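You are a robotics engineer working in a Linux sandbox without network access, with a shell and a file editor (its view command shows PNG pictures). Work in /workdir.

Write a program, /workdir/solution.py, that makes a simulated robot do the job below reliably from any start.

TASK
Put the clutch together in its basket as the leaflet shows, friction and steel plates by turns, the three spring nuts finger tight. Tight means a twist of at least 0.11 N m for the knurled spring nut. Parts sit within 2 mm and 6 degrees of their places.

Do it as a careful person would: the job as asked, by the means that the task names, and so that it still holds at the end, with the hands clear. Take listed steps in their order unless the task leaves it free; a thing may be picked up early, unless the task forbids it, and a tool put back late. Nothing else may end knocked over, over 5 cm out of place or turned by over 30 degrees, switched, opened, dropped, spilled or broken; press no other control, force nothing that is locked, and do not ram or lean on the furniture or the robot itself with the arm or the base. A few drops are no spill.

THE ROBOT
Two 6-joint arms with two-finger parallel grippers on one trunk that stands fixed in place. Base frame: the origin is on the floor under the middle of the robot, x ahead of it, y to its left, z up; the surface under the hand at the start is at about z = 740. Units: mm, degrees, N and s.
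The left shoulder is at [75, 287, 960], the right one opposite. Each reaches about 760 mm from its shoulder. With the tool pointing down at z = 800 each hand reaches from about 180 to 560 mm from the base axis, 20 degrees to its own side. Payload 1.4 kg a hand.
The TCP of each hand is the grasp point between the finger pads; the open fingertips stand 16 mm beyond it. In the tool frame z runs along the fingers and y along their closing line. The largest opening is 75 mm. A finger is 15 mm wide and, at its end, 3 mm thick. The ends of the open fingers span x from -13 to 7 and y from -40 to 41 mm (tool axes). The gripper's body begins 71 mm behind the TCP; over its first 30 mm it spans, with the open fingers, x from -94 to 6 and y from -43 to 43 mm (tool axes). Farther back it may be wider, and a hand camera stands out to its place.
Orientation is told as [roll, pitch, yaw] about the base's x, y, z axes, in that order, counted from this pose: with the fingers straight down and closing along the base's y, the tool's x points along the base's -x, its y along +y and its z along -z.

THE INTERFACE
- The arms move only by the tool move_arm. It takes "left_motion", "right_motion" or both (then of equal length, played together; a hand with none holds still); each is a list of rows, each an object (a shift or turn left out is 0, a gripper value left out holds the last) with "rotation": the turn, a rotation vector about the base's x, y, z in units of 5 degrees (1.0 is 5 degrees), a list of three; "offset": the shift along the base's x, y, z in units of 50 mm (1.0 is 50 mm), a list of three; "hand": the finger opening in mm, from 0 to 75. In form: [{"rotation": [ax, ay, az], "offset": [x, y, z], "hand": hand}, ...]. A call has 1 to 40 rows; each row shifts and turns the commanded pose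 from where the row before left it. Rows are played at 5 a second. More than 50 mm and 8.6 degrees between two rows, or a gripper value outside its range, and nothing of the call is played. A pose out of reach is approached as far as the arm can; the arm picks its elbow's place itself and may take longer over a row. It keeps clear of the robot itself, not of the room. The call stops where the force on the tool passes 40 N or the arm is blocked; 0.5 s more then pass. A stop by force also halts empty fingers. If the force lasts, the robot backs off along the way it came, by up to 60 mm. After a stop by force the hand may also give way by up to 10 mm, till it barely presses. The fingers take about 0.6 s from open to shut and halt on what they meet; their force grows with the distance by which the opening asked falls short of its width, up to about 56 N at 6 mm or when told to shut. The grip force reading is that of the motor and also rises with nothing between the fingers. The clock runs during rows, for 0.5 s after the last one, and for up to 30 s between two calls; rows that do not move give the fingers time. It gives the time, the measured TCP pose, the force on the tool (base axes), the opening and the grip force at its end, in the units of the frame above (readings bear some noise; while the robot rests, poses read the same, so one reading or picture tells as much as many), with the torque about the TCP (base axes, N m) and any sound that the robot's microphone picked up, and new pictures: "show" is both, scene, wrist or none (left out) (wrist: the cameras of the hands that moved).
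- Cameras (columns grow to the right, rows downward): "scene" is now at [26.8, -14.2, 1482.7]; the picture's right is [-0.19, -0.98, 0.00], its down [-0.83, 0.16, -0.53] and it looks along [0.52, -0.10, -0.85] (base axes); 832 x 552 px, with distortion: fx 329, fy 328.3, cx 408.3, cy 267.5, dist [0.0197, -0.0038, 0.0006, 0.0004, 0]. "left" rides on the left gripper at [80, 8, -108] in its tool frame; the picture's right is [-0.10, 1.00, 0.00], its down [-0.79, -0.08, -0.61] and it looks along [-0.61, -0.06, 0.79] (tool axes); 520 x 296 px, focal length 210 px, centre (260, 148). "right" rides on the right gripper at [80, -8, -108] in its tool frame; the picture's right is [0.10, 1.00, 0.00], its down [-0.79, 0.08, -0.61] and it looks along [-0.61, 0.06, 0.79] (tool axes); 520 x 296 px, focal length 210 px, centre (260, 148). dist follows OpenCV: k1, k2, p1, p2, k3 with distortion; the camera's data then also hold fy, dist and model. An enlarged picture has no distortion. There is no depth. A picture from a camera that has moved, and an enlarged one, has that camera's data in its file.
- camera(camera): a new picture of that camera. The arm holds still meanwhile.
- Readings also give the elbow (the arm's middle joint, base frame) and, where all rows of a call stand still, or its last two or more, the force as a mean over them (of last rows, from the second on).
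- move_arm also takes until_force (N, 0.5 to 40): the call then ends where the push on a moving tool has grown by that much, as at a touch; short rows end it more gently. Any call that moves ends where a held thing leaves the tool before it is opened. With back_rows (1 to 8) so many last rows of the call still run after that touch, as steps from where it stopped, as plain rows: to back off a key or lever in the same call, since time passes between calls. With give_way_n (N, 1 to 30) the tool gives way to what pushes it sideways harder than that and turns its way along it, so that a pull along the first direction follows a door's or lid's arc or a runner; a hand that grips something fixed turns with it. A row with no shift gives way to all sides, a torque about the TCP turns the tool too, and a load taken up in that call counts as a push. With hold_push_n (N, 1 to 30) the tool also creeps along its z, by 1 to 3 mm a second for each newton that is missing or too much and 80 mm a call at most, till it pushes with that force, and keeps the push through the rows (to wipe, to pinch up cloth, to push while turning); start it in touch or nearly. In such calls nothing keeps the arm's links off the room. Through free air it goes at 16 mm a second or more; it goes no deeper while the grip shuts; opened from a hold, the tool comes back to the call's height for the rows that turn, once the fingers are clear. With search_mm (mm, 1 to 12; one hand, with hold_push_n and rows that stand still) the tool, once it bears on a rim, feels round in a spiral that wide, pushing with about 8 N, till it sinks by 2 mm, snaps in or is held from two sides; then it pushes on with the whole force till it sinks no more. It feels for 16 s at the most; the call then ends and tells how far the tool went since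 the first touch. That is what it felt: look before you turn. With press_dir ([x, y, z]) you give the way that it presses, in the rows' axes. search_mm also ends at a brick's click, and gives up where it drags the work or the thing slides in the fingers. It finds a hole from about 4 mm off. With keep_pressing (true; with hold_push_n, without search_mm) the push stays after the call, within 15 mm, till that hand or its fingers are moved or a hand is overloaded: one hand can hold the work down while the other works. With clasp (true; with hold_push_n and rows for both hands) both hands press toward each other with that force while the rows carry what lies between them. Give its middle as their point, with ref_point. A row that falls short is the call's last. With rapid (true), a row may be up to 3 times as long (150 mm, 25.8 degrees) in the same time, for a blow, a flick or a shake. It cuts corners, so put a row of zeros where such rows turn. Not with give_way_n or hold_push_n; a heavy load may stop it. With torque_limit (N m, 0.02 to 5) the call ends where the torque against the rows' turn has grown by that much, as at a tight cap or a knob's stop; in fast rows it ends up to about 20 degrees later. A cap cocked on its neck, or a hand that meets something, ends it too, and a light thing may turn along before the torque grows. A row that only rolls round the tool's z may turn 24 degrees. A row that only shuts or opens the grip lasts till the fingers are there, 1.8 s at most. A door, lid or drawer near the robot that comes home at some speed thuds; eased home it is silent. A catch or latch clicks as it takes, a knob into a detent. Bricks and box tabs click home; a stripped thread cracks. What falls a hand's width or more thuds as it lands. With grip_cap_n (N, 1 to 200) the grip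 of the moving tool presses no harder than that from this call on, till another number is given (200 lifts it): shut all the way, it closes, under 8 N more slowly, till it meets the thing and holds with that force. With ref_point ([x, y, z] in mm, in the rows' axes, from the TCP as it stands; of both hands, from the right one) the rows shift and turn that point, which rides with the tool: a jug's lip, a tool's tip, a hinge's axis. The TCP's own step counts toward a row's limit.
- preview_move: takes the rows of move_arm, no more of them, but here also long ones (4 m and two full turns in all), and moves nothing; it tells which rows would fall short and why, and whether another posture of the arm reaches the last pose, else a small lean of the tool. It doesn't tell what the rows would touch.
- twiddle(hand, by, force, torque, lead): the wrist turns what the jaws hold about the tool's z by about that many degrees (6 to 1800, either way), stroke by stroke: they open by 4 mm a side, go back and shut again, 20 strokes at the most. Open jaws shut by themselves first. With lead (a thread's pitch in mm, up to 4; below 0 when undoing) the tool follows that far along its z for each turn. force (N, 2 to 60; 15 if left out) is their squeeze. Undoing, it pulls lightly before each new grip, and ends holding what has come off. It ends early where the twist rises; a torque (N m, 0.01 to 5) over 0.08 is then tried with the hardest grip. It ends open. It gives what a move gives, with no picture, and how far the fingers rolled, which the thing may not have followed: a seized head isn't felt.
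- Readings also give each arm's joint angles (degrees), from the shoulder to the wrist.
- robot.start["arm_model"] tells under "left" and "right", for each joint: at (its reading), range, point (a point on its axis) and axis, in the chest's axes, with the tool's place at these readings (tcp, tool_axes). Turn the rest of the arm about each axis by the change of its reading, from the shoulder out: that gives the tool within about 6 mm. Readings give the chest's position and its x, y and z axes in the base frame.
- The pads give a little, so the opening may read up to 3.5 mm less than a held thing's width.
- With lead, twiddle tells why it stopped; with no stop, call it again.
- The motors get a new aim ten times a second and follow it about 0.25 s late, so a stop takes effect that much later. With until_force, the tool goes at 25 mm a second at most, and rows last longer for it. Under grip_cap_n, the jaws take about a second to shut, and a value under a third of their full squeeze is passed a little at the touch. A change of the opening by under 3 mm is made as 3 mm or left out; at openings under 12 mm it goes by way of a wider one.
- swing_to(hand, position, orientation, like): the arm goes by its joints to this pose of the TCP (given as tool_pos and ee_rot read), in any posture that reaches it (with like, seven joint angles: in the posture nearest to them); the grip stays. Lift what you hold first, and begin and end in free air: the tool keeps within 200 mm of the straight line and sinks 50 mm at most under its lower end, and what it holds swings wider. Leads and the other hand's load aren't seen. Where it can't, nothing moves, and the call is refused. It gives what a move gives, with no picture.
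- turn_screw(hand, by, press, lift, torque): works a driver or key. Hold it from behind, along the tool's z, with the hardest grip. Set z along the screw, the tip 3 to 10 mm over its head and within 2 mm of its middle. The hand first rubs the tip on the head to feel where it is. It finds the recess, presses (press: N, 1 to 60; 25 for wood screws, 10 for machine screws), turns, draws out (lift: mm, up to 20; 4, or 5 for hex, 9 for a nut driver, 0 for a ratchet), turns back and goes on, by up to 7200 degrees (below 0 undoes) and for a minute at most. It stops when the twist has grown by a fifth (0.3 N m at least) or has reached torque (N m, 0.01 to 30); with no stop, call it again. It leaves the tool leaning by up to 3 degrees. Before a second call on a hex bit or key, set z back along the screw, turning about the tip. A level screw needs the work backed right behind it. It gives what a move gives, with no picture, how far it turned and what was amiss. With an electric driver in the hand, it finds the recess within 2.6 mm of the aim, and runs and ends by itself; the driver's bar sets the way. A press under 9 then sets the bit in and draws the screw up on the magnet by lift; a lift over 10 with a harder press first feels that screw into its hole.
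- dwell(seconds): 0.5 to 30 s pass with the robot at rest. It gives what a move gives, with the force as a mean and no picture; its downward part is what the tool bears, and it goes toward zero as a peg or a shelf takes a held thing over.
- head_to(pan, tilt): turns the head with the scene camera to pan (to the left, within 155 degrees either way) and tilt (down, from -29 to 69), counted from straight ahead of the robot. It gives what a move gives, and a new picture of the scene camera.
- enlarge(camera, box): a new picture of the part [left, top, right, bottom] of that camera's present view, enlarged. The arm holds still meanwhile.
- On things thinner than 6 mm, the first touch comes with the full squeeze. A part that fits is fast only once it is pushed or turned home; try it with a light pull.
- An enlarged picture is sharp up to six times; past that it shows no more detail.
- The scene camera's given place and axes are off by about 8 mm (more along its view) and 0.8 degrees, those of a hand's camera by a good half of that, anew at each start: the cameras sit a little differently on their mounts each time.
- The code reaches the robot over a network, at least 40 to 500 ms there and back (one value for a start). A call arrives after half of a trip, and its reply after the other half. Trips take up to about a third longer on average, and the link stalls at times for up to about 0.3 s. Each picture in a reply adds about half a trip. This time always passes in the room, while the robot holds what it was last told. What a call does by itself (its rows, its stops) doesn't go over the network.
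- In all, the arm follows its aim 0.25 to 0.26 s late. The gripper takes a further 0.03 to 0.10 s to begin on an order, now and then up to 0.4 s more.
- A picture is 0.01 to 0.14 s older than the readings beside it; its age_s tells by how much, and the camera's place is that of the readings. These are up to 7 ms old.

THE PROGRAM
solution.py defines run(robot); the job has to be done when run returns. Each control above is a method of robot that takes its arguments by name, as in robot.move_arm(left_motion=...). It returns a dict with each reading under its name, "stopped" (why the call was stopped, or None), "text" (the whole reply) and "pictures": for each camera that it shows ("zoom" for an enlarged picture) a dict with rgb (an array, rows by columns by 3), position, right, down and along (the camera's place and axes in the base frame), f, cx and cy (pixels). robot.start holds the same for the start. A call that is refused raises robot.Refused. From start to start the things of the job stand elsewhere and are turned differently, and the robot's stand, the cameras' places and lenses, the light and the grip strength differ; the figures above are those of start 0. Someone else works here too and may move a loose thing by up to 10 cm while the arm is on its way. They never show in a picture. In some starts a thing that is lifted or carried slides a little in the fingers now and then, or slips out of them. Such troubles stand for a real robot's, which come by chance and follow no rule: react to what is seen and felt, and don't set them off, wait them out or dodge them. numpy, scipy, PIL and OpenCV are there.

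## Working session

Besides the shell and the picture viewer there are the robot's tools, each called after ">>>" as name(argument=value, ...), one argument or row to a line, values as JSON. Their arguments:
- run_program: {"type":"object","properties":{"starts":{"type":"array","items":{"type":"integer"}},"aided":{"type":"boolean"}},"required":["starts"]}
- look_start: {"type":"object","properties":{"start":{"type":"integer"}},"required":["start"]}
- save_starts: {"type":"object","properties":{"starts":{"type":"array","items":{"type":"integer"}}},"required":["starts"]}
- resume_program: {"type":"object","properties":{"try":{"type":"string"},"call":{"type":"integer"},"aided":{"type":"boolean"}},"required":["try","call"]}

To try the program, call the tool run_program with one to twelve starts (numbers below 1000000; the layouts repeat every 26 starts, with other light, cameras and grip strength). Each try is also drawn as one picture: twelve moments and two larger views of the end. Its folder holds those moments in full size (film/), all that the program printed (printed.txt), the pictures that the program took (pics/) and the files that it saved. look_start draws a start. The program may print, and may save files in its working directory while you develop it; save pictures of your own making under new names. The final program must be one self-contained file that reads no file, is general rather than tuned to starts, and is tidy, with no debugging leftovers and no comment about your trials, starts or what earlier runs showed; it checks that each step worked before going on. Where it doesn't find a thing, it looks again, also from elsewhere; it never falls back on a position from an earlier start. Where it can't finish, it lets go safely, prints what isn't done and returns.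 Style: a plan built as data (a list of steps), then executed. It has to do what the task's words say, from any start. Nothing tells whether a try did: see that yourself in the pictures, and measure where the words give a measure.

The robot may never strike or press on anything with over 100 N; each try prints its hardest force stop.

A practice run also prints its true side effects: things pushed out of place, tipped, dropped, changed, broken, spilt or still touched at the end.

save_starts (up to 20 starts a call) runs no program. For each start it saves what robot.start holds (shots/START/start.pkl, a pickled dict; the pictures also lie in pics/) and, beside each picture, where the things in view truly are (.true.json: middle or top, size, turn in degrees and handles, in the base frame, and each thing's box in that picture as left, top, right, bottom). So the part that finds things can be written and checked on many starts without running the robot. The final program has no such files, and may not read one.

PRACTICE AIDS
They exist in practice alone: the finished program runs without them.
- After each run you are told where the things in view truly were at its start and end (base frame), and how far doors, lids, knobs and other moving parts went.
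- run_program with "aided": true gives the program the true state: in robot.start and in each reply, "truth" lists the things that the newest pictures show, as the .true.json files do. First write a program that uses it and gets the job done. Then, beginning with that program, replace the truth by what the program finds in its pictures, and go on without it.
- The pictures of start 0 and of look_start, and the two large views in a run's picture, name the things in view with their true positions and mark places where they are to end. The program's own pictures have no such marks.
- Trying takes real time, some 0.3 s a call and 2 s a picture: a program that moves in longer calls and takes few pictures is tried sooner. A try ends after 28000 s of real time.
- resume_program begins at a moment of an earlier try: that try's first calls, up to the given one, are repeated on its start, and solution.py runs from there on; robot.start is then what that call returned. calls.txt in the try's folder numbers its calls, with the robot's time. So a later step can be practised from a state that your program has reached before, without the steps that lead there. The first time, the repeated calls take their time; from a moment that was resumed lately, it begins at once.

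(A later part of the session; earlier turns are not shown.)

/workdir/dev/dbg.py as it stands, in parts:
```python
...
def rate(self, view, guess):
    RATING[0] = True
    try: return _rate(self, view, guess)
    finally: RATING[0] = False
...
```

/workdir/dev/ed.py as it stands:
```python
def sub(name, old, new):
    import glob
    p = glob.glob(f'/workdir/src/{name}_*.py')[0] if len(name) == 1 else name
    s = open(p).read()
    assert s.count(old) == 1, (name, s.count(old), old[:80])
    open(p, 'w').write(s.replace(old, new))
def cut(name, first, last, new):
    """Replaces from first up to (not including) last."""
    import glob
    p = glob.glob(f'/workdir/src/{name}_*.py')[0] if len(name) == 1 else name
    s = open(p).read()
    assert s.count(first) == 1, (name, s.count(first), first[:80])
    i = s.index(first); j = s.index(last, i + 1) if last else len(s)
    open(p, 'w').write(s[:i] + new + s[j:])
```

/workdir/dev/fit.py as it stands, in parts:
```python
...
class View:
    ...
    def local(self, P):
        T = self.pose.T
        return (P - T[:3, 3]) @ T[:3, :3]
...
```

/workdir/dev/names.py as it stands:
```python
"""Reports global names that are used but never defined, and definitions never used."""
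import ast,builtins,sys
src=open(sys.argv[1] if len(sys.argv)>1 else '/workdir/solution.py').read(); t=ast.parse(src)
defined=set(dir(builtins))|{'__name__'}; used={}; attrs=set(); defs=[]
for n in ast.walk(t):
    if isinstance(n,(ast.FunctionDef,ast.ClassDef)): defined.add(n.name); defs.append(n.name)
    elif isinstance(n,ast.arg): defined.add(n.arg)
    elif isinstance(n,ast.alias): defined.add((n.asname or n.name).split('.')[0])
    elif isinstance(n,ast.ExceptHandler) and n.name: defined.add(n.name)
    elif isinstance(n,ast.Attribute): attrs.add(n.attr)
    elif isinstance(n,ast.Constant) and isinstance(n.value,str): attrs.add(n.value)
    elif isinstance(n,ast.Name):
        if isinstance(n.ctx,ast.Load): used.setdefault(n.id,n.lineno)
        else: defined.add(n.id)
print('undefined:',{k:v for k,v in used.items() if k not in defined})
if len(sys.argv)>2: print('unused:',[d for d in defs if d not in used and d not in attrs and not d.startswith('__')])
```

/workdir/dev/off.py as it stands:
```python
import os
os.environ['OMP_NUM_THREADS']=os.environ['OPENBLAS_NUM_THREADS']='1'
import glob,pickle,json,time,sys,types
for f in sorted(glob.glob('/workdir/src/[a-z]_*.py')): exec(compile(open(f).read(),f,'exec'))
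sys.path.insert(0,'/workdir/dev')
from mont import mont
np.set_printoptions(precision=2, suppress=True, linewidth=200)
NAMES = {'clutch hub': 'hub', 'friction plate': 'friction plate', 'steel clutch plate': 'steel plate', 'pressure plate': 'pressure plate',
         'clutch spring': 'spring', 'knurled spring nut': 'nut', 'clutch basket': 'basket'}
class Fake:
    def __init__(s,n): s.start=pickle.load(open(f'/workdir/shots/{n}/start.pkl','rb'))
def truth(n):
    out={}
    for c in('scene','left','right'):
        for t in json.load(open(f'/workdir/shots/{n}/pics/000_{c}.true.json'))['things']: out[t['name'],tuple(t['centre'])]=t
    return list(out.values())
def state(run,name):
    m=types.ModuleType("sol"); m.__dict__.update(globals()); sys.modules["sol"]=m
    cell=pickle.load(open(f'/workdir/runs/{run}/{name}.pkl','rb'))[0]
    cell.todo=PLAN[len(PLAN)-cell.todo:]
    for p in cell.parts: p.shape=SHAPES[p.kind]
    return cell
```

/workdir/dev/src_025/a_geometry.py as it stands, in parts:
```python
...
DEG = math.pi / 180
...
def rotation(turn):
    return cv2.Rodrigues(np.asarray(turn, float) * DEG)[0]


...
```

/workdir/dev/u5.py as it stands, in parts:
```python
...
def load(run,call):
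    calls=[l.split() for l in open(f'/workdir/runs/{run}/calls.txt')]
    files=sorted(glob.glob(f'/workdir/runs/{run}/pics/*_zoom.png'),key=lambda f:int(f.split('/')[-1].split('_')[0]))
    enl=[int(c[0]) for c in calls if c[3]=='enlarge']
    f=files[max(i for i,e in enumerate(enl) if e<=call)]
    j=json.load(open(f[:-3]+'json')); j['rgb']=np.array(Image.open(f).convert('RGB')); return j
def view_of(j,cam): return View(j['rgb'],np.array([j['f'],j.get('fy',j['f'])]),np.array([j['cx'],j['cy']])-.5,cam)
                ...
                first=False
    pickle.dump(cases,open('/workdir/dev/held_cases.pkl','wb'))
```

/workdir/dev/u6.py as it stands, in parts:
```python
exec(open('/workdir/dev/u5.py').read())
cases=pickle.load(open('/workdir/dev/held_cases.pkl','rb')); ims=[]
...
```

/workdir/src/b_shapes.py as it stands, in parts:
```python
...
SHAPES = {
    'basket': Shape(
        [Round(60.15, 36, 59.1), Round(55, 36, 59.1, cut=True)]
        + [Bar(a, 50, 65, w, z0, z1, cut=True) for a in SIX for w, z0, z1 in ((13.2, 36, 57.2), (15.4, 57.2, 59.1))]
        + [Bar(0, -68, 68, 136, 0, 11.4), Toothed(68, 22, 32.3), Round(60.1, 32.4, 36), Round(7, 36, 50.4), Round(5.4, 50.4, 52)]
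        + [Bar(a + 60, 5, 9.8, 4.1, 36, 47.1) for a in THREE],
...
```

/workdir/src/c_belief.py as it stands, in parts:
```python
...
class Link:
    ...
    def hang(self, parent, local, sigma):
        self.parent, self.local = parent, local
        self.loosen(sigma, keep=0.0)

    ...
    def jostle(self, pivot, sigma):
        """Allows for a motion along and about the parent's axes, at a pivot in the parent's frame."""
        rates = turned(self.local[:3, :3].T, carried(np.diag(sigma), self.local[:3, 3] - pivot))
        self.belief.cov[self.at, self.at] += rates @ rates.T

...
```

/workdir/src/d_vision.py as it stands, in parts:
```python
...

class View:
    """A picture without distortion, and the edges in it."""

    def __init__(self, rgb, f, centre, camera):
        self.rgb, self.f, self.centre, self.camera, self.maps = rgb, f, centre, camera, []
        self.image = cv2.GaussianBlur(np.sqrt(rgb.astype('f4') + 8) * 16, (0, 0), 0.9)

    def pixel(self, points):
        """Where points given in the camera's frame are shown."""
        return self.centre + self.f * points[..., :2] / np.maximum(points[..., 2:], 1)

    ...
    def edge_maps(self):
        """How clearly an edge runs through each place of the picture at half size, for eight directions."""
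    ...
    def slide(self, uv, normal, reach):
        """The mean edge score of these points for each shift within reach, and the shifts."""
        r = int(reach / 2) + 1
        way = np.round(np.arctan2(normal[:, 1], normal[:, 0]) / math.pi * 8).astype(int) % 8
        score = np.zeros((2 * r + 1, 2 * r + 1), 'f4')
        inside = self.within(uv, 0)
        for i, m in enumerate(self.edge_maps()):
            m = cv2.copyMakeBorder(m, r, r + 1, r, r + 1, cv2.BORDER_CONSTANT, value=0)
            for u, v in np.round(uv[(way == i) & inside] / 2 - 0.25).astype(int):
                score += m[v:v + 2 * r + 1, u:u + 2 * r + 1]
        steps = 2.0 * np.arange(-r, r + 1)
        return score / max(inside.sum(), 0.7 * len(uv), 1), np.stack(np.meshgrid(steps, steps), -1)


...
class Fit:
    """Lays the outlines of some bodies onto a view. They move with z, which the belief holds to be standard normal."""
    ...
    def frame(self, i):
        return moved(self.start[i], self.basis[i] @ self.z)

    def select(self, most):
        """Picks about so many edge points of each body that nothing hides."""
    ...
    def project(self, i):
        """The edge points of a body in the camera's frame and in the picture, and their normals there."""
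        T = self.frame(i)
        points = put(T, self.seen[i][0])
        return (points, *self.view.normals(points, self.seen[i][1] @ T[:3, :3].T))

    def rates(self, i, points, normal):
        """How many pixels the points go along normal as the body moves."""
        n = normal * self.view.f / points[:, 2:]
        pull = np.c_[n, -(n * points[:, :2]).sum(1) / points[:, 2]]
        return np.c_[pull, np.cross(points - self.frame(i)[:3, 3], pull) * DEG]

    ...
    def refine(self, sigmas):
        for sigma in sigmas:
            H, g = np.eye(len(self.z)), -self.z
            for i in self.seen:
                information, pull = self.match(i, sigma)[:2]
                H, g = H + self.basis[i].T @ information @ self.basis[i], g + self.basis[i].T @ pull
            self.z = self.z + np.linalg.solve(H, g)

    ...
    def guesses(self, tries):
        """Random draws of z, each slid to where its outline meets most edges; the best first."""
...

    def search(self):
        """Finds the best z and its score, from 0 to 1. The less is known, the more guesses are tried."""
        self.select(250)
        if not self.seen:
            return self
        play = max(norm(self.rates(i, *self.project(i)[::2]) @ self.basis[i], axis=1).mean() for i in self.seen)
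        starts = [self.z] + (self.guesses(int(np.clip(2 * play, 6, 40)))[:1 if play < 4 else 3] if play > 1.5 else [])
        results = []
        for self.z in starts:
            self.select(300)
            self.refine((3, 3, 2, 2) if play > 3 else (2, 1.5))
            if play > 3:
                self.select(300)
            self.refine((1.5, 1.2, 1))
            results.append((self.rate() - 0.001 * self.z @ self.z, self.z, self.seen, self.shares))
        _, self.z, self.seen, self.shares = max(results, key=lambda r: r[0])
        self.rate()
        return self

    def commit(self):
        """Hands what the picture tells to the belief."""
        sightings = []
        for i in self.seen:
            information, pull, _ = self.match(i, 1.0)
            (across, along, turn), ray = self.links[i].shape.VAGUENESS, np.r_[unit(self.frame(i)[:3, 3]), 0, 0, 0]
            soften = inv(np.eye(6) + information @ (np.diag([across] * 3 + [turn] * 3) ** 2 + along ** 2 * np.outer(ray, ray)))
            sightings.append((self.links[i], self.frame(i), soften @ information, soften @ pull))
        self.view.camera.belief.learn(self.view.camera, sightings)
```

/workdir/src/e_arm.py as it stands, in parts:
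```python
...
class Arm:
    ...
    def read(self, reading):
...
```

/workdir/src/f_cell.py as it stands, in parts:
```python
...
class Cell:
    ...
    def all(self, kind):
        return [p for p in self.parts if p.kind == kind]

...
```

View /workdir/pics/a.png

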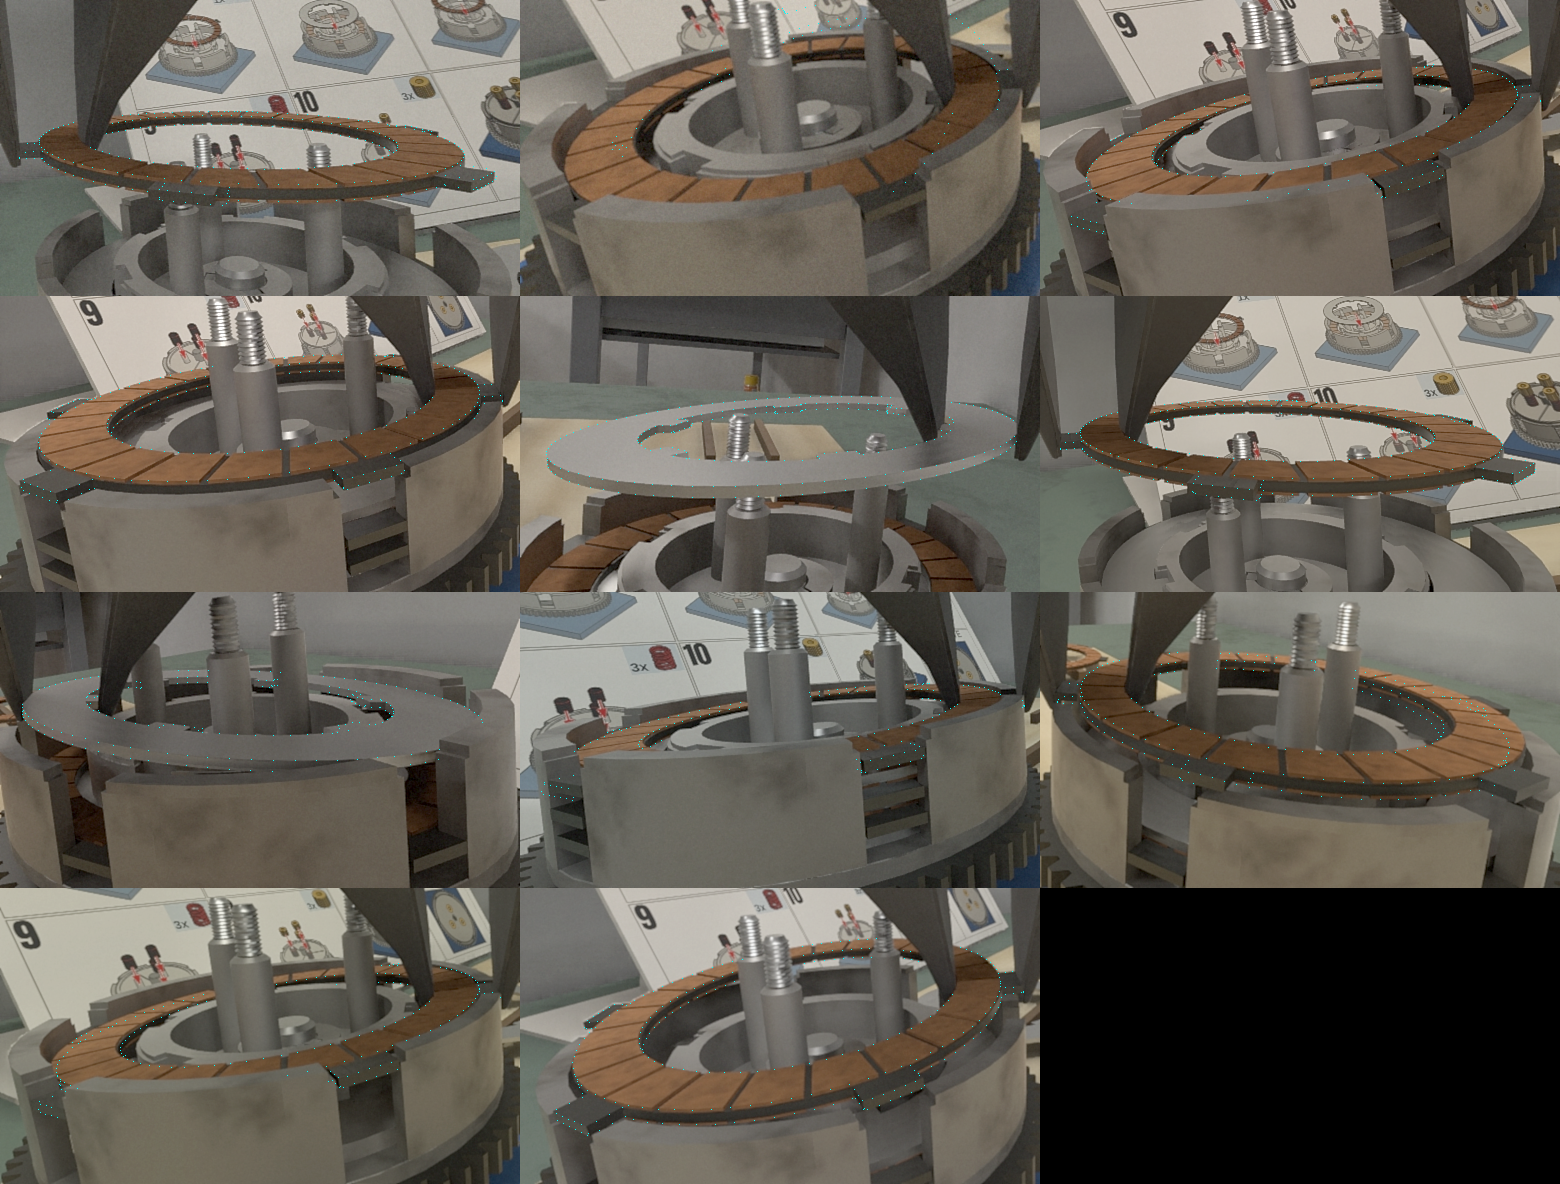

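```bash
cd /workdir && cat > dev/u7.py <<'E'
exec(open('/workdir/dev/u5.py').read())
def swarm(self, blurs=(8,6,4,3,2,1.5), size=3000, elite=60, most=80, seed=0, pen=0.01, top=4):
    rng, self.z = np.random.default_rng(seed), 0 * self.z
    self.select(most)
    edges = {i: self.project(i) for i in self.seen}
    J = np.vstack([self.rates(i, points, normal) @ self.basis[i] for i, (points, _, normal) in edges.items()])
    draws = rng.normal(size=(2 * size, len(self.z)))
    for blur in blurs:
        maps = np.array([cv2.GaussianBlur(m, (0, 0), blur / 3) for m in self.view.edge_maps()])
        scores = []
        for i, (points, _, normal) in edges.items():
            motions = (draws @ self.basis[i].T).astype('f4')[:, None]
            turn = motions[..., 3:] * np.float32(DEG)
            swing = np.cross(turn, (points - self.start[i][:3, 3]).astype('f4'))
            uv = self.view.pixel(points + motions[..., :3] + swing + np.cross(turn, swing) / 2)
            u, v = (np.clip(uv[..., c] / 2 + 0.25, 0, maps.shape[2 - c] - 1).astype(int) for c in (0, 1))
            scores.append(maps[np.round(np.arctan2(normal[:, 1], normal[:, 0]) / math.pi * 8).astype(int) % 8, v, u])
        score = np.hstack(scores).mean(1) * (1 - pen * (draws ** 2).sum(1))
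        best = draws[np.argsort(-score)[:elite]]
        steps = rng.multivariate_normal(self.z, inv(np.eye(len(self.z)) * 4 + J.T @ J / len(J) * len(self.z) / blur ** 2), size)
        draws = np.vstack([best, np.repeat(best, size // elite, 0) + steps])
    starts = []
    for z in best:
        if all(norm(J @ (z - o)) > 3 * math.sqrt(len(J)) for o in starts): starts.append(z)
    return starts[:top]
cases=pickle.load(open('/workdir/dev/held_cases.pkl','rb'))
def trial(f,**k):
    R=[]
    for f.z in swarm(f,**k):
        f.select(300); f.refine((2,2,1.5,1.2,1)); R.append(f.rate())
    return max(R)
variants=eval(sys.argv[1]); tot=np.zeros(len(variants)+1); tt=np.zeros(len(variants))
for N,c,job,arm,j,grip in cases:
    for p in job.parts: p.shape=SHAPES[p.kind]
    v=view_of(j,arm.camera); held=arm.held; base=held.local.copy(); out=[]
    for seed in range(4):
        rng=np.random.default_rng(seed); w=rng.normal(size=3)*[1.5,4,1.5]*(seed>0)
        held.hang(arm.hand,frame(job.PADS)@frame(axes=rotation(w))@frame(-job.PADS)@base,[.3]*6)
        held.jostle(job.PADS,[2.5,0.7,2.5,3,11,3]); mk=lambda:Fit(v,[held],[job.basket]+job.all('hub')+[arm.hand])
        row=[mk().search().score]
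        for n,k in enumerate(variants):
            t=time.time(); row.append(trial(mk(),seed=seed,**k)); tt[n]+=time.time()-t
        out.append(row)
    out=np.array(out); tot+=(out>max(0.33,out.max()-0.05)).sum(0)
    print(N,c,'max %.2f'%out.max(),(out>max(0.33,out.max()-0.05)).sum(0),flush=True)
print(tot,tt/44)
E
python dev/u7.py "[{},dict(blurs=(12,8,6,4,3,2,1.5)),dict(blurs=(5,4,4,3,3,2,1.5)),dict(size=1000,elite=40,blurs=(8,7,6,5,4,4,3,3,2,1.5)),dict(pen=0.03)]"
```

```text
1 209 max 0.61 [1 4 4 4 4 4]
3 99 max 0.49 [2 4 4 4 3 4]
4 190 max 0.54 [2 4 4 3 3 3]
4 345 max 0.53 [2 4 4 4 4 4]
5 261 max 0.60 [1 4 4 4 4 4]
7 247 max 0.64 [0 4 4 4 4 4]
9 155 max 0.58 [2 4 4 4 4 4]
9 343 max 0.59 [1 4 3 4 3 3]
10 267 max 0.50 [3 2 1 2 1 1]
11 122 max 0.50 [3 4 4 4 4 4]
12 194 max 0.50 [1 4 4 4 4 4]
[18. 42. 40. 41. 38. 39.] [0.09 0.1  0.1  0.06 0.09]
```

```bash
cd /workdir && PYTHONPATH=dev python - <<'E'
from ed import *
cut('d', "    def search(self):", "    def commit(self):", '''    def swarm(self, size=3000, elite=60):
        """Breeds draws of z, on ever sharper edge maps, for their outline to meet edges. Gives the best distinct ones."""
        rng, self.z = np.random.default_rng(0), 0 * self.z
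        self.select(80)
        edges = {i: self.project(i) for i in self.seen}
        if not edges:
            return []
        J = np.vstack([self.rates(i, points, normal) @ self.basis[i] for i, (points, _, normal) in edges.items()])
        draws, shown = rng.normal(size=(2 * size, len(self.z))), J.T @ J / len(J)
        for blur in (8, 6, 4, 3, 2, 1.5):
            maps, scores = np.array([cv2.GaussianBlur(m, (0, 0), blur / 3) for m in self.view.edge_maps()]), []
            for i, (points, _, normal) in edges.items():
                shift, turn = np.split((draws @ self.basis[i].T)[:, None], 2, axis=2)
                swing = np.cross(turn * DEG, points - self.start[i][:3, 3])
                uv = self.view.pixel(points + shift + swing + np.cross(turn * DEG, swing) / 2)
                u, v = (np.clip(uv[..., c] / 2 + 0.25, 0, maps.shape[2 - c] - 1).astype(int) for c in (0, 1))
                scores.append(maps[direction(normal), v, u])
            best = draws[np.argsort(-np.hstack(scores).mean(1) * (1 - 0.01 * (draws ** 2).sum(1)))[:elite]]
            steps = rng.multivariate_normal(self.z, inv(4 * np.eye(len(shown)) + shown * len(shown) / blur ** 2), size)
            draws = np.vstack([best, np.repeat(best, size // elite, 0) + steps])
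        distinct = []
        for z in best:
            distinct += [z] * all((z - other) @ shown @ (z - other) > 9 for other in distinct)
        return distinct[:4]

    def settle(self, z, rough):
        """Refines a guess; gives its merit, and what there is to keep of it."""
        self.z = z
        self.select(300)
        self.refine((3, 3, 2, 2) if rough else (2, 1.5))
        if rough:
            self.select(300)
        self.refine((1.5, 1.2, 1))
        return self.rate() - 0.001 * self.z @ self.z, self.z, self.seen, self.shares

    def search(self):
        """Finds the best z and its score, from 0 to 1. The less is known, the more guesses are tried."""
        self.select(250)
        if not self.seen:
            return self
        play = max(norm(self.rates(i, *self.project(i)[::2]) @ self.basis[i], axis=1).mean() for i in self.seen)
        starts = [self.z] + (self.guesses(int(np.clip(2 * play, 6, 40)))[:1 if play < 4 else 3] if play > 1.5 else [])
        results = [self.settle(z, play > 3) for z in starts]
        if play > 5 and max(r[0] for r in results) < 0.45:
            results += [self.settle(z, False) for z in self.swarm()]
        _, self.z, self.seen, self.shares = max(results, key=lambda r: r[0])
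        self.rate()
        return self

''')
sub('d', """        way = np.round(np.arctan2(normal[:, 1], normal[:, 0]) / math.pi * 8).astype(int) % 8
""", """        way = direction(normal)
""")
sub('d', "class View:\n", '''def direction(normal):
    """Which of eight directions each normal in the picture has."""
    return np.round(np.arctan2(normal[:, 1], normal[:, 0]) / math.pi * 8).astype(int) % 8


class View:
''')
E
python dev/u7.py "[]" | tail -1; grep -A9 'inspect left put in friction plate 3$\|inspect right put in friction plate 3$' runs/027_start9/log.txt | grep 'inspect\|best of\|fit' | cut -c1-170 | head -24
```

```text
[37.] []
```

```bash
cd /workdir && awk '$1>=563' runs/027_start9/log.txt | grep -v 'best of\|STOCK\| fit ' | cut -c1-150 | head -30; awk '$1>=563' runs/027_start9/log.txt | grep -A4 ' inspect [lr]' | cut -c1-170 | head -20
```

```text
   563 c391   !! let_go Mishap the left arm has fallen short of a move
   563 c391  clear
   565 c392   grip (29.2,) 29.3 0.1
   566 c393  take_stock put in friction plate 3
   572 c394   survey None . .
   572 c419  relay [friction plate(731.2 -247.0 765.9 | 10.6 lean 45.1)]
   572 c419  relay -> False
   572 c419  clear
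   607 c420   grip (35.3,) 35.3 0.0
   608 c421  take_stock put in friction plate 3
   608 c421   survey None . .
   608 c445  relay [friction plate(731.2 -251.4 765.4 | 16.0 lean 45.1)]
   608 c445  relay -> False
   608 c445  clear
   642 c446   grip (41.3,) 41.3 0.0
   644 c447  take_stock put in friction plate 3
   644 c447   survey None . .
   644 c473  relay [friction plate(731.1 -245.0 765.9 | 18.5 lean 45.1)]
   644 c473  relay -> False
   644 c473  clear
   682 c474   grip (47.3,) 47.3 0.1
   683 c475  take_stock put in friction plate 3
   683 c475   survey None . .
   683 c497  relay [friction plate(693.9 -313.2 798.7 | 19.6 lean 45.1)]
   683 c497  relay -> False
   683 c497  clear
   718 c498   grip (53.3,) 53.3 0.1
   719 c499  END cpu 183
```

```bash
cd /workdir && grep ' c68[0-5] \| c69[0-9] ' runs/027_start10/log.txt | grep 'fit\|best' | cut -c1-170; grep -h 'STOCK friction plate(7[0-9][0-9]\|STOCK friction plate(69' runs/027_start9/log.txt | cut -c1-100; for s in 0 1 2 3 4 5 6 7 10 11 12; do awk '/===== (put on spring|screw)/{f=1} f' runs/027_start$s/log.txt | grep LIES | sed 's/.*LIES//' | awk '{print $NF}' | tr '\n' ' '; echo; done
```

```text
  1183 c684   fit 352 z 2.9 0.1s basket 0.41 n111 [ 2.  -2.5 -4.8  0.8  0.8  0.1] hub 0.30 n86 [ 1.5 -2.4 -4.6  0.7  1.5  0. ]
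  1183 c684   fit 353 z 2.2 0.1s basket 0.37 n110 [ 3.  -3.2 -5.7  0.9  0.2  1.2] hub 0.32 n84 [ 2.2 -3.1 -5.2  0.9  0.8  1.1]
  1183 c685   best of 4 nut 0.40 (628.4 -92.9 835.5 | 1.4 lean 3.0) 0.2s
  1183 c685   best of 3 nut 0.45 (624.5 -92.3 837.7 | 0.7 lean 1.8) 0.1s
  1183 c685   fit 354 z 5.1 0.0s nut 0.40 n127 [ 4.   2.2 -1.4 -2.4  0.3 -1.8]
  1192 c691   fit 357 z 1.5 0.1s nut 0.56 n127 [ 0.8  0.3 -0.6  0.   0.1  0.2]
  1195 c693   fit 358 z 2.4 0.1s nut 0.60 n127 [-1.2 -1.4  0.7  0.1 -0.   0.2]
  1198 c696   fit 359 z 0.7 0.1s nut 0.61 n127 [-0.4  0.2 -0.1 -0.   0.   0. ]
  1202 c699   fit 360 z 4.4 0.1s nut 0.55 n94 [  0.1  -0.1   0.8 -10.8  -0.8  -0.6]
   572 c419   STOCK friction plate(731.2 -247.0 765.9 | 10.6 lean 45.1) 0.71
   608 c445   STOCK friction plate(731.2 -251.4 765.4 | 16.0 lean 45.1) 0.71
   644 c473   STOCK friction plate(731.1 -245.0 765.9 | 18.5 lean 45.1) 0.71
   683 c497   STOCK friction plate(693.9 -313.2 798.7 | 19.6 lean 45.1) 0.67
0.48 0.45 0.48 0.57 0.54 0.51 
0.55 0.49 0.57 0.56 0.57 0.56 
0.48 0.49 0.45 0.58 0.57 0.56 
0.50 0.53 0.46 0.53 0.55 0.58 
0.51 0.53 0.53 0.57 0.57 0.61 
0.55 0.52 0.50 0.58 0.55 0.53 
0.53 0.51 0.56 0.60 0.61 0.58 
0.56 0.52 0.47 0.56 0.55 
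0.47 0.47 0.50 0.40 
0.55 0.54 0.50 0.58 
0.48 0.48 0.51 0.51 0.55 
```

```bash
cd /workdir; ls; wc -l src/*.py; cat dev/mk.sh; ls dev
```

```text
__pycache__
dev
dump.py
pics
runs
shots
solution.py
src
start0
  103 src/a_geometry.py
  265 src/b_shapes.py
   99 src/c_belief.py
  260 src/d_vision.py
  256 src/e_arm.py
  134 src/f_cell.py
  162 src/g_find.py
  117 src/h_plan.py
  185 src/i_handle.py
   98 src/j_nuts.py
  234 src/k_job.py
 1913 total
#!/bin/bash
# mk.sh extra.py ... : builds solution.py from src modules plus extra files
cd /workdir; cat src/[a-z]_*.py "$@" > solution.py; python -m py_compile solution.py; python dev/names.py
arm1.py
arm2.py
arm3.py
arm4.pkl
base.py
dbg.py
dbg_old.py
e1.py
e2.py
e3.py
e4.py
e5.py
ed.py
env.py
feas.py
fing.py
fit.py
gear.py
held_cases.pkl
hx.pkl
hx.py
hx1.py
hx2.pkl
hx2.py
hx3.py
hx4.pkl
hx4.py
hx5.py
kin.py
m2.py
meas0.py
meas1.py
mk.sh
mont.py
names.py
off.py
pic.py
plot.py
refit.py
shape.py
sp.py
sp2.py
sp3.py
src_025
src_old
sv.py
sv2.py
t1.py
t2.py
t3.py
t4.py
th.py
u1.py
u2.py
u3.py
u4.py
u5.py
u6.py
u7.py
x1.py
x10.py
x2.py
x3.py
x4.py
x5.py
x6.py
x7.py
x8.py
x9.py
y1.py
y2.py
y3.py
y4.py
y5.py
```

```bash
cd /workdir; cat src/a_*.py src/b_*.py
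```

```text
"""Puts the clutch together: hub, friction and steel plates by turns, pressure plate, springs, nuts.

Outlines of the parts are fitted to the pictures. Each fit feeds one joint estimate of where the parts lie and of how
the arms and cameras differ from their readings, and the hands are steered by that estimate.
Lengths are in mm and angles in degrees. A frame is a 4 x 4 matrix; a motion is six numbers, a shift and a turn.
"""
import collections
import contextlib
import functools
import itertools
import math

import cv2
import numpy as np
from numpy.linalg import inv, norm

DEG = math.pi / 180
UP = np.array([0.0, 0.0, 1.0])


class Mishap(Exception):
    """Something went otherwise than planned; the step has to look again."""


# ---------------------------------------------------------------------------------------------------------- geometry

def unit(v):
    return v / (norm(v, axis=-1, keepdims=True) + 1e-12)


def wrap(angle, period=360.0):
    return (angle + period / 2) % period - period / 2


def polar(r, angle, z=0.0):
    return np.array([r * math.cos(angle * DEG), r * math.sin(angle * DEG), z])


def bearing(v):
    return math.atan2(v[1], v[0]) / DEG


def rotation(turn):
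    return cv2.Rodrigues(np.asarray(turn, float) * DEG)[0]


def frame(place=(0, 0, 0), axes=np.eye(3)):
    T = np.eye(4)
    T[:3, :3], T[:3, 3] = axes, place
    return T


def upright(place=(0, 0, 0), yaw=0.0):
    return frame(place, rotation(UP * yaw))


def tipped(angle, toward):
    """The axes of a thing whose top leans by angle toward a bearing."""
    return rotation(UP * toward) @ rotation([0, angle, 0])


def put(T, points):
    return np.asarray(points, float) @ T[:3, :3].T + T[:3, 3]


def moved(T, motion):
    return frame(T[:3, 3] + motion[:3], rotation(motion[3:]) @ T[:3, :3])


def raised(T, height):
    return frame(T[:3, 3] + UP * height, T[:3, :3])


def gap(A, B):
    """The motion that takes frame A to frame B."""
    return np.r_[B[:3, 3] - A[:3, 3], cv2.Rodrigues(B[:3, :3] @ A[:3, :3].T)[0].ravel() / DEG]


def apart(a, b):
    """The level distance between two points."""
    return norm(a[:2] - b[:2])


def lean(T):
    return math.acos(np.clip(T[2, 2], -1, 1)) / DEG


def yaw_of(T):
    return bearing([T[0, 0] + T[1, 1], T[1, 0] - T[0, 1]])


def carried(rates, lever):
    """From the rates of motion of a frame, those of a point that rides on it at this lever."""
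    return np.vstack([rates[:3] + np.cross(rates[3:].T, lever).T * DEG, rates[3:]])


def turned(axes, rates):
    return np.vstack([axes @ rates[:3], axes @ rates[3:]])


def tool_axes(heading, tilt, roll=0.0):
    """The tool's axes when it leans out by tilt toward heading."""
    return rotation(UP * heading) @ rotation([0, -tilt, 0]) @ rotation([roll, 0, 0]) @ np.diag([-1.0, 1, -1])

# ------------------------------------------------------------------------------------------------------------ shapes

class Round:
    """An upright cylinder; with cut, a round hole."""

    def __init__(self, r, z0, z1, at=(0, 0, 0), cut=False):
        self.r, self.z0, self.z1, self.at, self.cut = r, z0, z1, np.array(at, float), cut

    def covers(self, x, y):
        return (x - self.at[0]) ** 2 + (y - self.at[1]) ** 2 < self.r ** 2

    def edges(self):
        n = int(20 + 3.2 * self.r)
        a = (np.arange(n) + 0.37) * 2 * math.pi / n
        out, along = np.c_[np.cos(a), np.sin(a), 0 * a], np.c_[-np.sin(a), np.cos(a), 0 * a]
        return [(self.at + self.r * out + z * UP, along) for z in (self.z0, self.z1)]


class Toothed(Round):
    """A round piece that hides things, but has no outline that can be fitted."""

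    def edges(self):
        return []


class Bar:
    """A box that runs outward at an angle; with cut, a slot."""

    def __init__(self, angle, r0, r1, width, z0, z1, cut=False, aside=0.0):
        self.u, self.v, self.aside = polar(1, angle), polar(1, angle + 90), aside
        self.r0, self.r1, self.half, self.z0, self.z1, self.cut = r0, r1, width / 2, z0, z1, cut

    def covers(self, x, y):
        u, v = x * self.u[0] + y * self.u[1], x * self.v[0] + y * self.v[1]
        return (u > self.r0) & (u < self.r1) & (np.abs(v - self.aside) < self.half)

    def edges(self):
        c = [r * self.u + (self.aside + side * self.half) * self.v
             for r, side in ((self.r0, -1), (self.r1, -1), (self.r1, 1), (self.r0, 1))]
        level = [line(c[i] + z * UP, c[i - 1] + z * UP) for i in range(4) for z in (self.z0, self.z1)]
        return level + [line(p + self.z0 * UP, p + self.z1 * UP) for p in c]


def line(a, b):
    """Points along a straight edge, with its direction at each."""
    n = int(1 + norm(b - a) / (1.2 if norm(b - a) < 30 else 2.5))
    return a + np.outer((np.arange(n) + 0.5) / n, b - a), np.tile(unit(b - a), (n, 1))


def jambs(angle, r, width, z0, z1):
    """The two upright edges where a slot cuts a round wall."""
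    feet = [polar(math.sqrt(r * r - width * width / 4), angle) + polar(s * width / 2, angle + 90) for s in (-1, 1)]
    return [line(p + z0 * UP, p + z1 * UP) for p in feet]


class Shape:
    """A part built of solids and cuts, standing on z = 0: its edges, and what it hides.

    Its vagueness is how far even a good fit may be off: across the line of sight, along it, and in turn."""
    CELL, MARGINS = 0.25, (0.5, 1.5, 3.0, 6.0)
    VAGUENESS = (0.06, 0.25, 0.15)

    def __init__(self, solids, more_edges=()):
        self.solids = solids
        points, along = (np.vstack(a) for a in zip(*[e for s in solids for e in s.edges()], *more_edges))
        across = unit(np.cross(along, np.where(np.abs(along[:, 2:]) > 0.5, [1.0, 0, 0], UP)))
        a = (np.arange(12)[:, None] + 0.5) * math.pi / 6
        around = across[:, None] * np.cos(a) + np.cross(along, across)[:, None] * np.sin(a)
        full = self.inside(points[:, None] + 0.2 * around)
        real = np.isin(full.sum(1), (2, 3, 4, 8, 9, 10))
        self.edges = points[real], along[real], unit((around * ~full[..., None]).sum(1))[real]
        self.size = np.abs(points[real, :2]).max() + 1 + self.MARGINS[-1]
        self.height = points[real, 2].max()
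        grid = np.arange(-self.size, self.size, self.CELL) + self.CELL / 2
        x, y = np.meshgrid(grid, grid, indexing='ij')
        self.low, self.high = np.full(x.shape, 1e3, 'f4'), np.full(x.shape, -1e3, 'f4')
        for s in solids:
            m = s.covers(x, y)
            if s.cut:
                self.high[m] = np.minimum(self.high[m], s.z0)
            else:
                self.high[m], self.low[m] = np.maximum(self.high[m], s.z1), np.minimum(self.low[m], s.z0)
        self.high[self.high <= self.low] = -1e3
        discs = [cv2.getStructuringElement(cv2.MORPH_ELLIPSE, (int(2 * m / self.CELL) + 1,) * 2) for m in self.MARGINS]
        self.roofs = np.array([cv2.dilate(self.high, disc) + m for disc, m in zip(discs, self.MARGINS)])

    def cell(self, c):
        return np.clip(((c + self.size) / self.CELL).astype(int), 0, len(self.low) - 1)

    def clearance(self, points):
        """The widest of the margins by which all these points can come down past the shape; 0 for none."""
        free = (points[:, 2] > self.roofs[:, self.cell(points[:, 0]), self.cell(points[:, 1])]).all(1)
        return max(np.array(self.MARGINS)[free], default=0.0)

    def inside(self, points):
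        full = np.zeros(points.shape[:-1], bool)
        for s in self.solids:
            m = s.covers(points[..., 0], points[..., 1]) & (points[..., 2] > s.z0) & (points[..., 2] < s.z1)
            full = full & ~m if s.cut else full | m
        return full

    def outline(self, eye):
        """Edge points with their directions and open sides, the flanks of round pieces as seen from eye included."""
        points, outward = [np.zeros((0, 3))], [np.zeros((0, 3))]
        for s in self.solids:
            if type(s) is Round and not s.cut and s.z1 - s.z0 > 2.5:
                d = (eye - s.at)[:2]
                for side in (-1, 1):
                    out = polar(1, bearing(d) + side * math.acos(min(1, s.r / norm(d))) / DEG)
                    points.append(line(s.at + s.r * out + s.z0 * UP, s.at + s.r * out + s.z1 * UP)[0])
                    outward.append(0 * points[-1] + out)
        points, outward = np.vstack(points), np.vstack(outward)
        real = self.inside(points - 0.2 * outward) & ~self.inside(points + 0.2 * outward)
        return [np.vstack([a, b[real]]) for a, b in zip(self.edges, (points, 0 * points + UP, outward))]

    def hides(self, points, eye):
        """Which of the points the shape hides from eye, both in its own frame."""
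        box = [-self.size, -self.size, -0.1], [self.size, self.size, self.height]
        hidden, k, (x, y, z) = march(points, eye, box, 0.9)
        i, j = self.cell(x), self.cell(y)
        hidden[k] = ((z > self.low[i, j]) & (z < self.high[i, j])).any(1)
        return hidden


class Coil(Shape):
    """A spring. Its outline is that of the wire, which is wound closer at both ends; other things it hides as a tube."""
    VAGUENESS = (0.1, 0.7, 0.5)
    RADIUS, WIRE, TURNS, RISES = 6.3, 1.15, (0, 1, 5, 6), (1.2, 2.4, 17.6, 18.8)

    def outline(self, eye):
        t = np.linspace(0, self.TURNS[-1], 500)
        core = np.c_[self.RADIUS * np.cos(2 * math.pi * t), self.RADIUS * np.sin(2 * math.pi * t), np.interp(t, self.TURNS, self.RISES)]
        along, sight, edges = unit(np.gradient(core, axis=0)), unit(eye - core), []
        for side in (-1, 1):
            points = core + side * self.WIRE * unit(np.cross(along, sight))
            shown = np.cumsum(norm(np.cross(np.gradient(points, axis=0), sight), axis=1))
            k = np.flatnonzero(np.diff(shown // 0.7))
            edges.append((points[k], along[k]))
        points, along = (np.vstack(a) for a in zip(*edges))
        hidden, k, (x, y, z) = march(points, eye, ([-8, -8, -1], [8, 8, self.height + 1]), 0.7)
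        phase = np.arctan2(y, x) / (2 * math.pi) % 1
        turn = np.clip(np.round(np.interp(z, self.RISES, self.TURNS) - phase), 0, self.TURNS[-1] - 1) + phase
        hidden[k] = (np.hypot(np.hypot(x, y) - self.RADIUS, z - np.interp(turn, self.TURNS, self.RISES)) < 0.9 * self.WIRE).any(1)
        return points[~hidden], along[~hidden], 0 * points[~hidden]


class Patch(Shape):
    """A spring that is sought from afar, of which only the silhouette is fitted."""
    VAGUENESS = (0.4, 20.0, 4.0)

    def outline(self, eye):
        r, low, high = Coil.RADIUS - 0.1, Coil.WIRE + 0.5, self.height - Coil.WIRE
        points, along = Round(r, 0, 0).edges()[0]
        normal = unit(np.cross(along, eye - UP * self.height / 2))
        normal *= np.sign((normal * points).sum(1, keepdims=True))
        edges = [(points + UP * np.where(normal[:, 2:] > 0, high, low) + Coil.WIRE * normal, along)]
        edges += [line(*[polar(r + Coil.WIRE, bearing(eye) + side, z) for z in (low, high)]) for side in (-90, 90)]
        points, along = (np.vstack(a) for a in zip(*edges))
        return points, along, 0 * points


def march(points, eye, box, step):
    """Samples the rays from the points to eye inside a box: a cleared flag per ray, those that enter, the samples."""
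    way = unit(eye - points) + 1e-9
    a, b = (box[0] - points) / way, (box[1] - points) / way
    t0, t1 = np.maximum(np.minimum(a, b).max(1), 0.3), np.minimum(np.maximum(a, b).min(1), norm(eye - points, axis=1))
    k = np.flatnonzero(t1 > t0)
    t = np.minimum(t0[k, None] + np.arange(0, (t1 - t0)[k].max(initial=step), step), t1[k, None]).astype('f4')
    return np.zeros(len(points), bool), k, [points[k, c, None].astype('f4') + t * way[k, c, None].astype('f4') for c in range(3)]


class Fingers:
    """The two fingers in the tool frame, given by sections from the root to the tip."""
    VAGUENESS = Shape.VAGUENESS
    Z, FRONT, BACK, INNER, OUTER = (-59, -11, 16), 7.0, (-74.7, -28.2, -5.1), (4.5, 0.6, 0.0), (27.3, 7.65, 2.9)

    def __init__(self):
        self.width = 75.0

    def corner(self, z, side, back, outer):
        x = np.interp(z, self.Z, self.BACK) if back else self.FRONT
        return np.array([x, side * (self.width / 2 + np.interp(z, self.Z, self.OUTER if outer else self.INNER)), z])

    def outline(self, eye):
        edges = []
        for side in (-1, 1):
            edges.append(line(self.corner(16, side, False, False), self.corner(16, side, False, True)))
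            for z0, z1 in ((16, -11), (-11, -35)):
                edges.append(line(self.corner(z0, side, False, True), self.corner(z1, side, False, True)))
                edges.append(line(*[self.corner(z, side, side * eye[1] < self.width / 2, False) for z in (z0, z1)]))
        points, along = (np.vstack(a) for a in zip(*edges))
        return points, along, 0 * points

    @classmethod
    @functools.lru_cache(maxsize=None)
    def skin(cls, width):
        """Points all over the fingers at an opening, and over the gripper's front and its camera."""
        points = list(itertools.product((7, -45, -94), np.arange(-60, 61, 8), (-60, -80, -100)))
        points += itertools.product((66, 80, 94), (-22, -11, 0, 11, 22), (-122, -108, -97))
        for z in np.r_[np.arange(16, -11, -1.5), np.arange(-11, -60, -4)]:
            back, inner, outer = (np.interp(z, cls.Z, a) for a in (cls.BACK, cls.INNER, cls.OUTER))
            ys = width / 2 + np.linspace(inner, outer, int(2 + (outer - inner) / 3))
            points += itertools.product(np.linspace(back, cls.FRONT, 7), np.r_[ys, -ys], [z])
        return np.array(points, float)

    def inside(self, x, y, z, margin):
        y = np.abs(y) - self.width / 2
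        finger = ((x > np.interp(z, self.Z, self.BACK) - margin) & (z < 16 + margin)
                  & (y > np.interp(z, self.Z, self.INNER) - margin) & (y < np.interp(z, self.Z, self.OUTER) + margin))
        return (x < self.FRONT + margin) & (finger | (z < self.Z[0]))

    def hides(self, points, eye):
        hidden, k, samples = march(points, eye, ([-95, -66, -150], [8, 66, 17]), 1.5)
        hidden[k] = self.inside(*samples, 0.7).any(1)
        return hidden


TIP = np.array([Fingers.FRONT, 0.0, Fingers.Z[-1]])
SIX, THREE = range(30, 390, 60), (0, 120, 240)
STUD_CIRCLE = 22.5

SHAPES = {
    'basket': Shape(
        [Round(60.15, 36, 59.1), Round(55, 36, 59.1, cut=True)]
        + [Bar(a, 50, 65, w, z0, z1, cut=True) for a in SIX for w, z0, z1 in ((13.2, 36, 57.2), (15.4, 57.2, 59.1))]
        + [Bar(0, -68, 68, 136, 0, 11.4), Toothed(68, 22, 32.3), Round(60.1, 32.4, 36), Round(7, 36, 50.4), Round(5.4, 50.4, 52)]
        + [Bar(a + 60, 5, 9.8, 4.1, 36, 47.1) for a in THREE],
        [e for a in SIX for r in (55, 60.15) for e in jambs(a, r, 13.2, 36, 57.2)]),
    'hub': Shape(
        [Round(37, 4, 17), Round(36.05, 17, 18.25), Round(29.45, 4, 18.25, cut=True)]
        + [Bar(a, 33.05, 40, w, z0, z1, cut=True) for a in SIX for w, z0, z1 in ((9.1, 4, 17), (10.8, 17, 18.25))]
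        + [Round(53, 0, 4), Round(14, 4, 11), Round(7.4, 0, 11, cut=True)]
        + [Bar(a + 60, 5, 10.25, 4.8, 0, 11, cut=True) for a in THREE]
        + [Round(r, z0, z1, polar(STUD_CIRCLE, a)) for a in THREE for r, z0, z1 in ((4.5, 4, 38.3), (2.9, 38.3, 50.3))],
        [e for a in SIX for e in jambs(a, 37, 9.1, 4, 17)]),
    'friction plate': Shape([Round(54, 0, 3.2), Round(41.5, 0, 3.2, cut=True)] + [Bar(a, 50, 59.9, 12.1, 0.6, 2.5) for a in SIX]),
    'steel plate': Shape([Round(54, 0, 1.9), Round(37.75, 0, 1.9, cut=True)] + [Bar(a, 33.75, 40, 8.15, 0, 1.9) for a in SIX]),
    'pressure plate': Shape(
        [Round(53.5, 0, 4.1), Round(52.3, 4.1, 6.2), Round(49.1, 4.1, 6.2, cut=True), Round(7.95, 4.1, 19.2)]
        + [Round(5.05, 0, 4.1, polar(STUD_CIRCLE, a), cut=True) for a in THREE] + [Bar(a + 60, 5, 51, 3, 4.1, 6.15) for a in THREE]),
    'rails': Shape([Bar(90, -58, 58, 6, 0, 9, aside=x) for x in (-20, 20)]),
    'peg': Shape([Round(4, 0, 9)]),
    'spring': Coil([Round(7.5, 0, 20), Round(5.3, 0, 20, cut=True)]),
    'patch': Patch([Round(7.5, 0, 20)]),
    'nut': Shape([Round(9, 0, 13), Round(3.5, 0, 13, cut=True)]),
}
RINGS, SMALL = ('friction plate', 'steel plate'), ('spring', 'nut')

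# The board that carries the basket: about how high its top is, and its build in the basket's frame.
BOARD = 749.0
BOARD_MIDDLE, BOARD_HALF, BOARD_THICKNESS, PEGS = (-70, 0), (165, 380), 9.0, ((-115, -90), (-115, -140), (-115, -190))

# Weight in N; the turn after which a part looks the same; the stations on its way in, as the height of its underside
# in the basket and how far its free side dips; the points, counted toward the grip, that tell whether it has got
# there; the push, the reach and the twist with which it is worked in; for how many rounds, and in how many tries.
Kind = collections.namedtuple('Kind', 'weight period stations probes press reach twist rounds tries')
KINDS = {
    'hub': Kind(1.7, 120, ((62, 0), (49, 0), (36, 0)), (0,), 1.5, 1.5, 2.0, 4, 3),
    'friction plate': Kind(0.3, 60, ((63.5, 2.5), (56, 2.5), (54.5, 0)), (0, 57), 1.2, 1.8, 1.3, 3, 2),
    'steel plate': Kind(0.7, 60, ((64, 3), (55.7, 7.2)), (-35,), 1.2, 1.8, 1.5, 2, 1),
    'pressure plate': Kind(1.0, 120, ((90, 0), (76, 0), (70, 0)), (0,), 1.2, 1.5, 2.0, 4, 3),
    'spring': Kind(0.05, 15, ((90, 0), (76, 0), (69, 0)), (0,), 1.0, 1.5, 0.0, 4, 3),
    'nut': Kind(0.2, 15, ((90, 0), (84.3, 0)), (0,), 1.2, 2.2, 0.0, 4, 3),
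}
```

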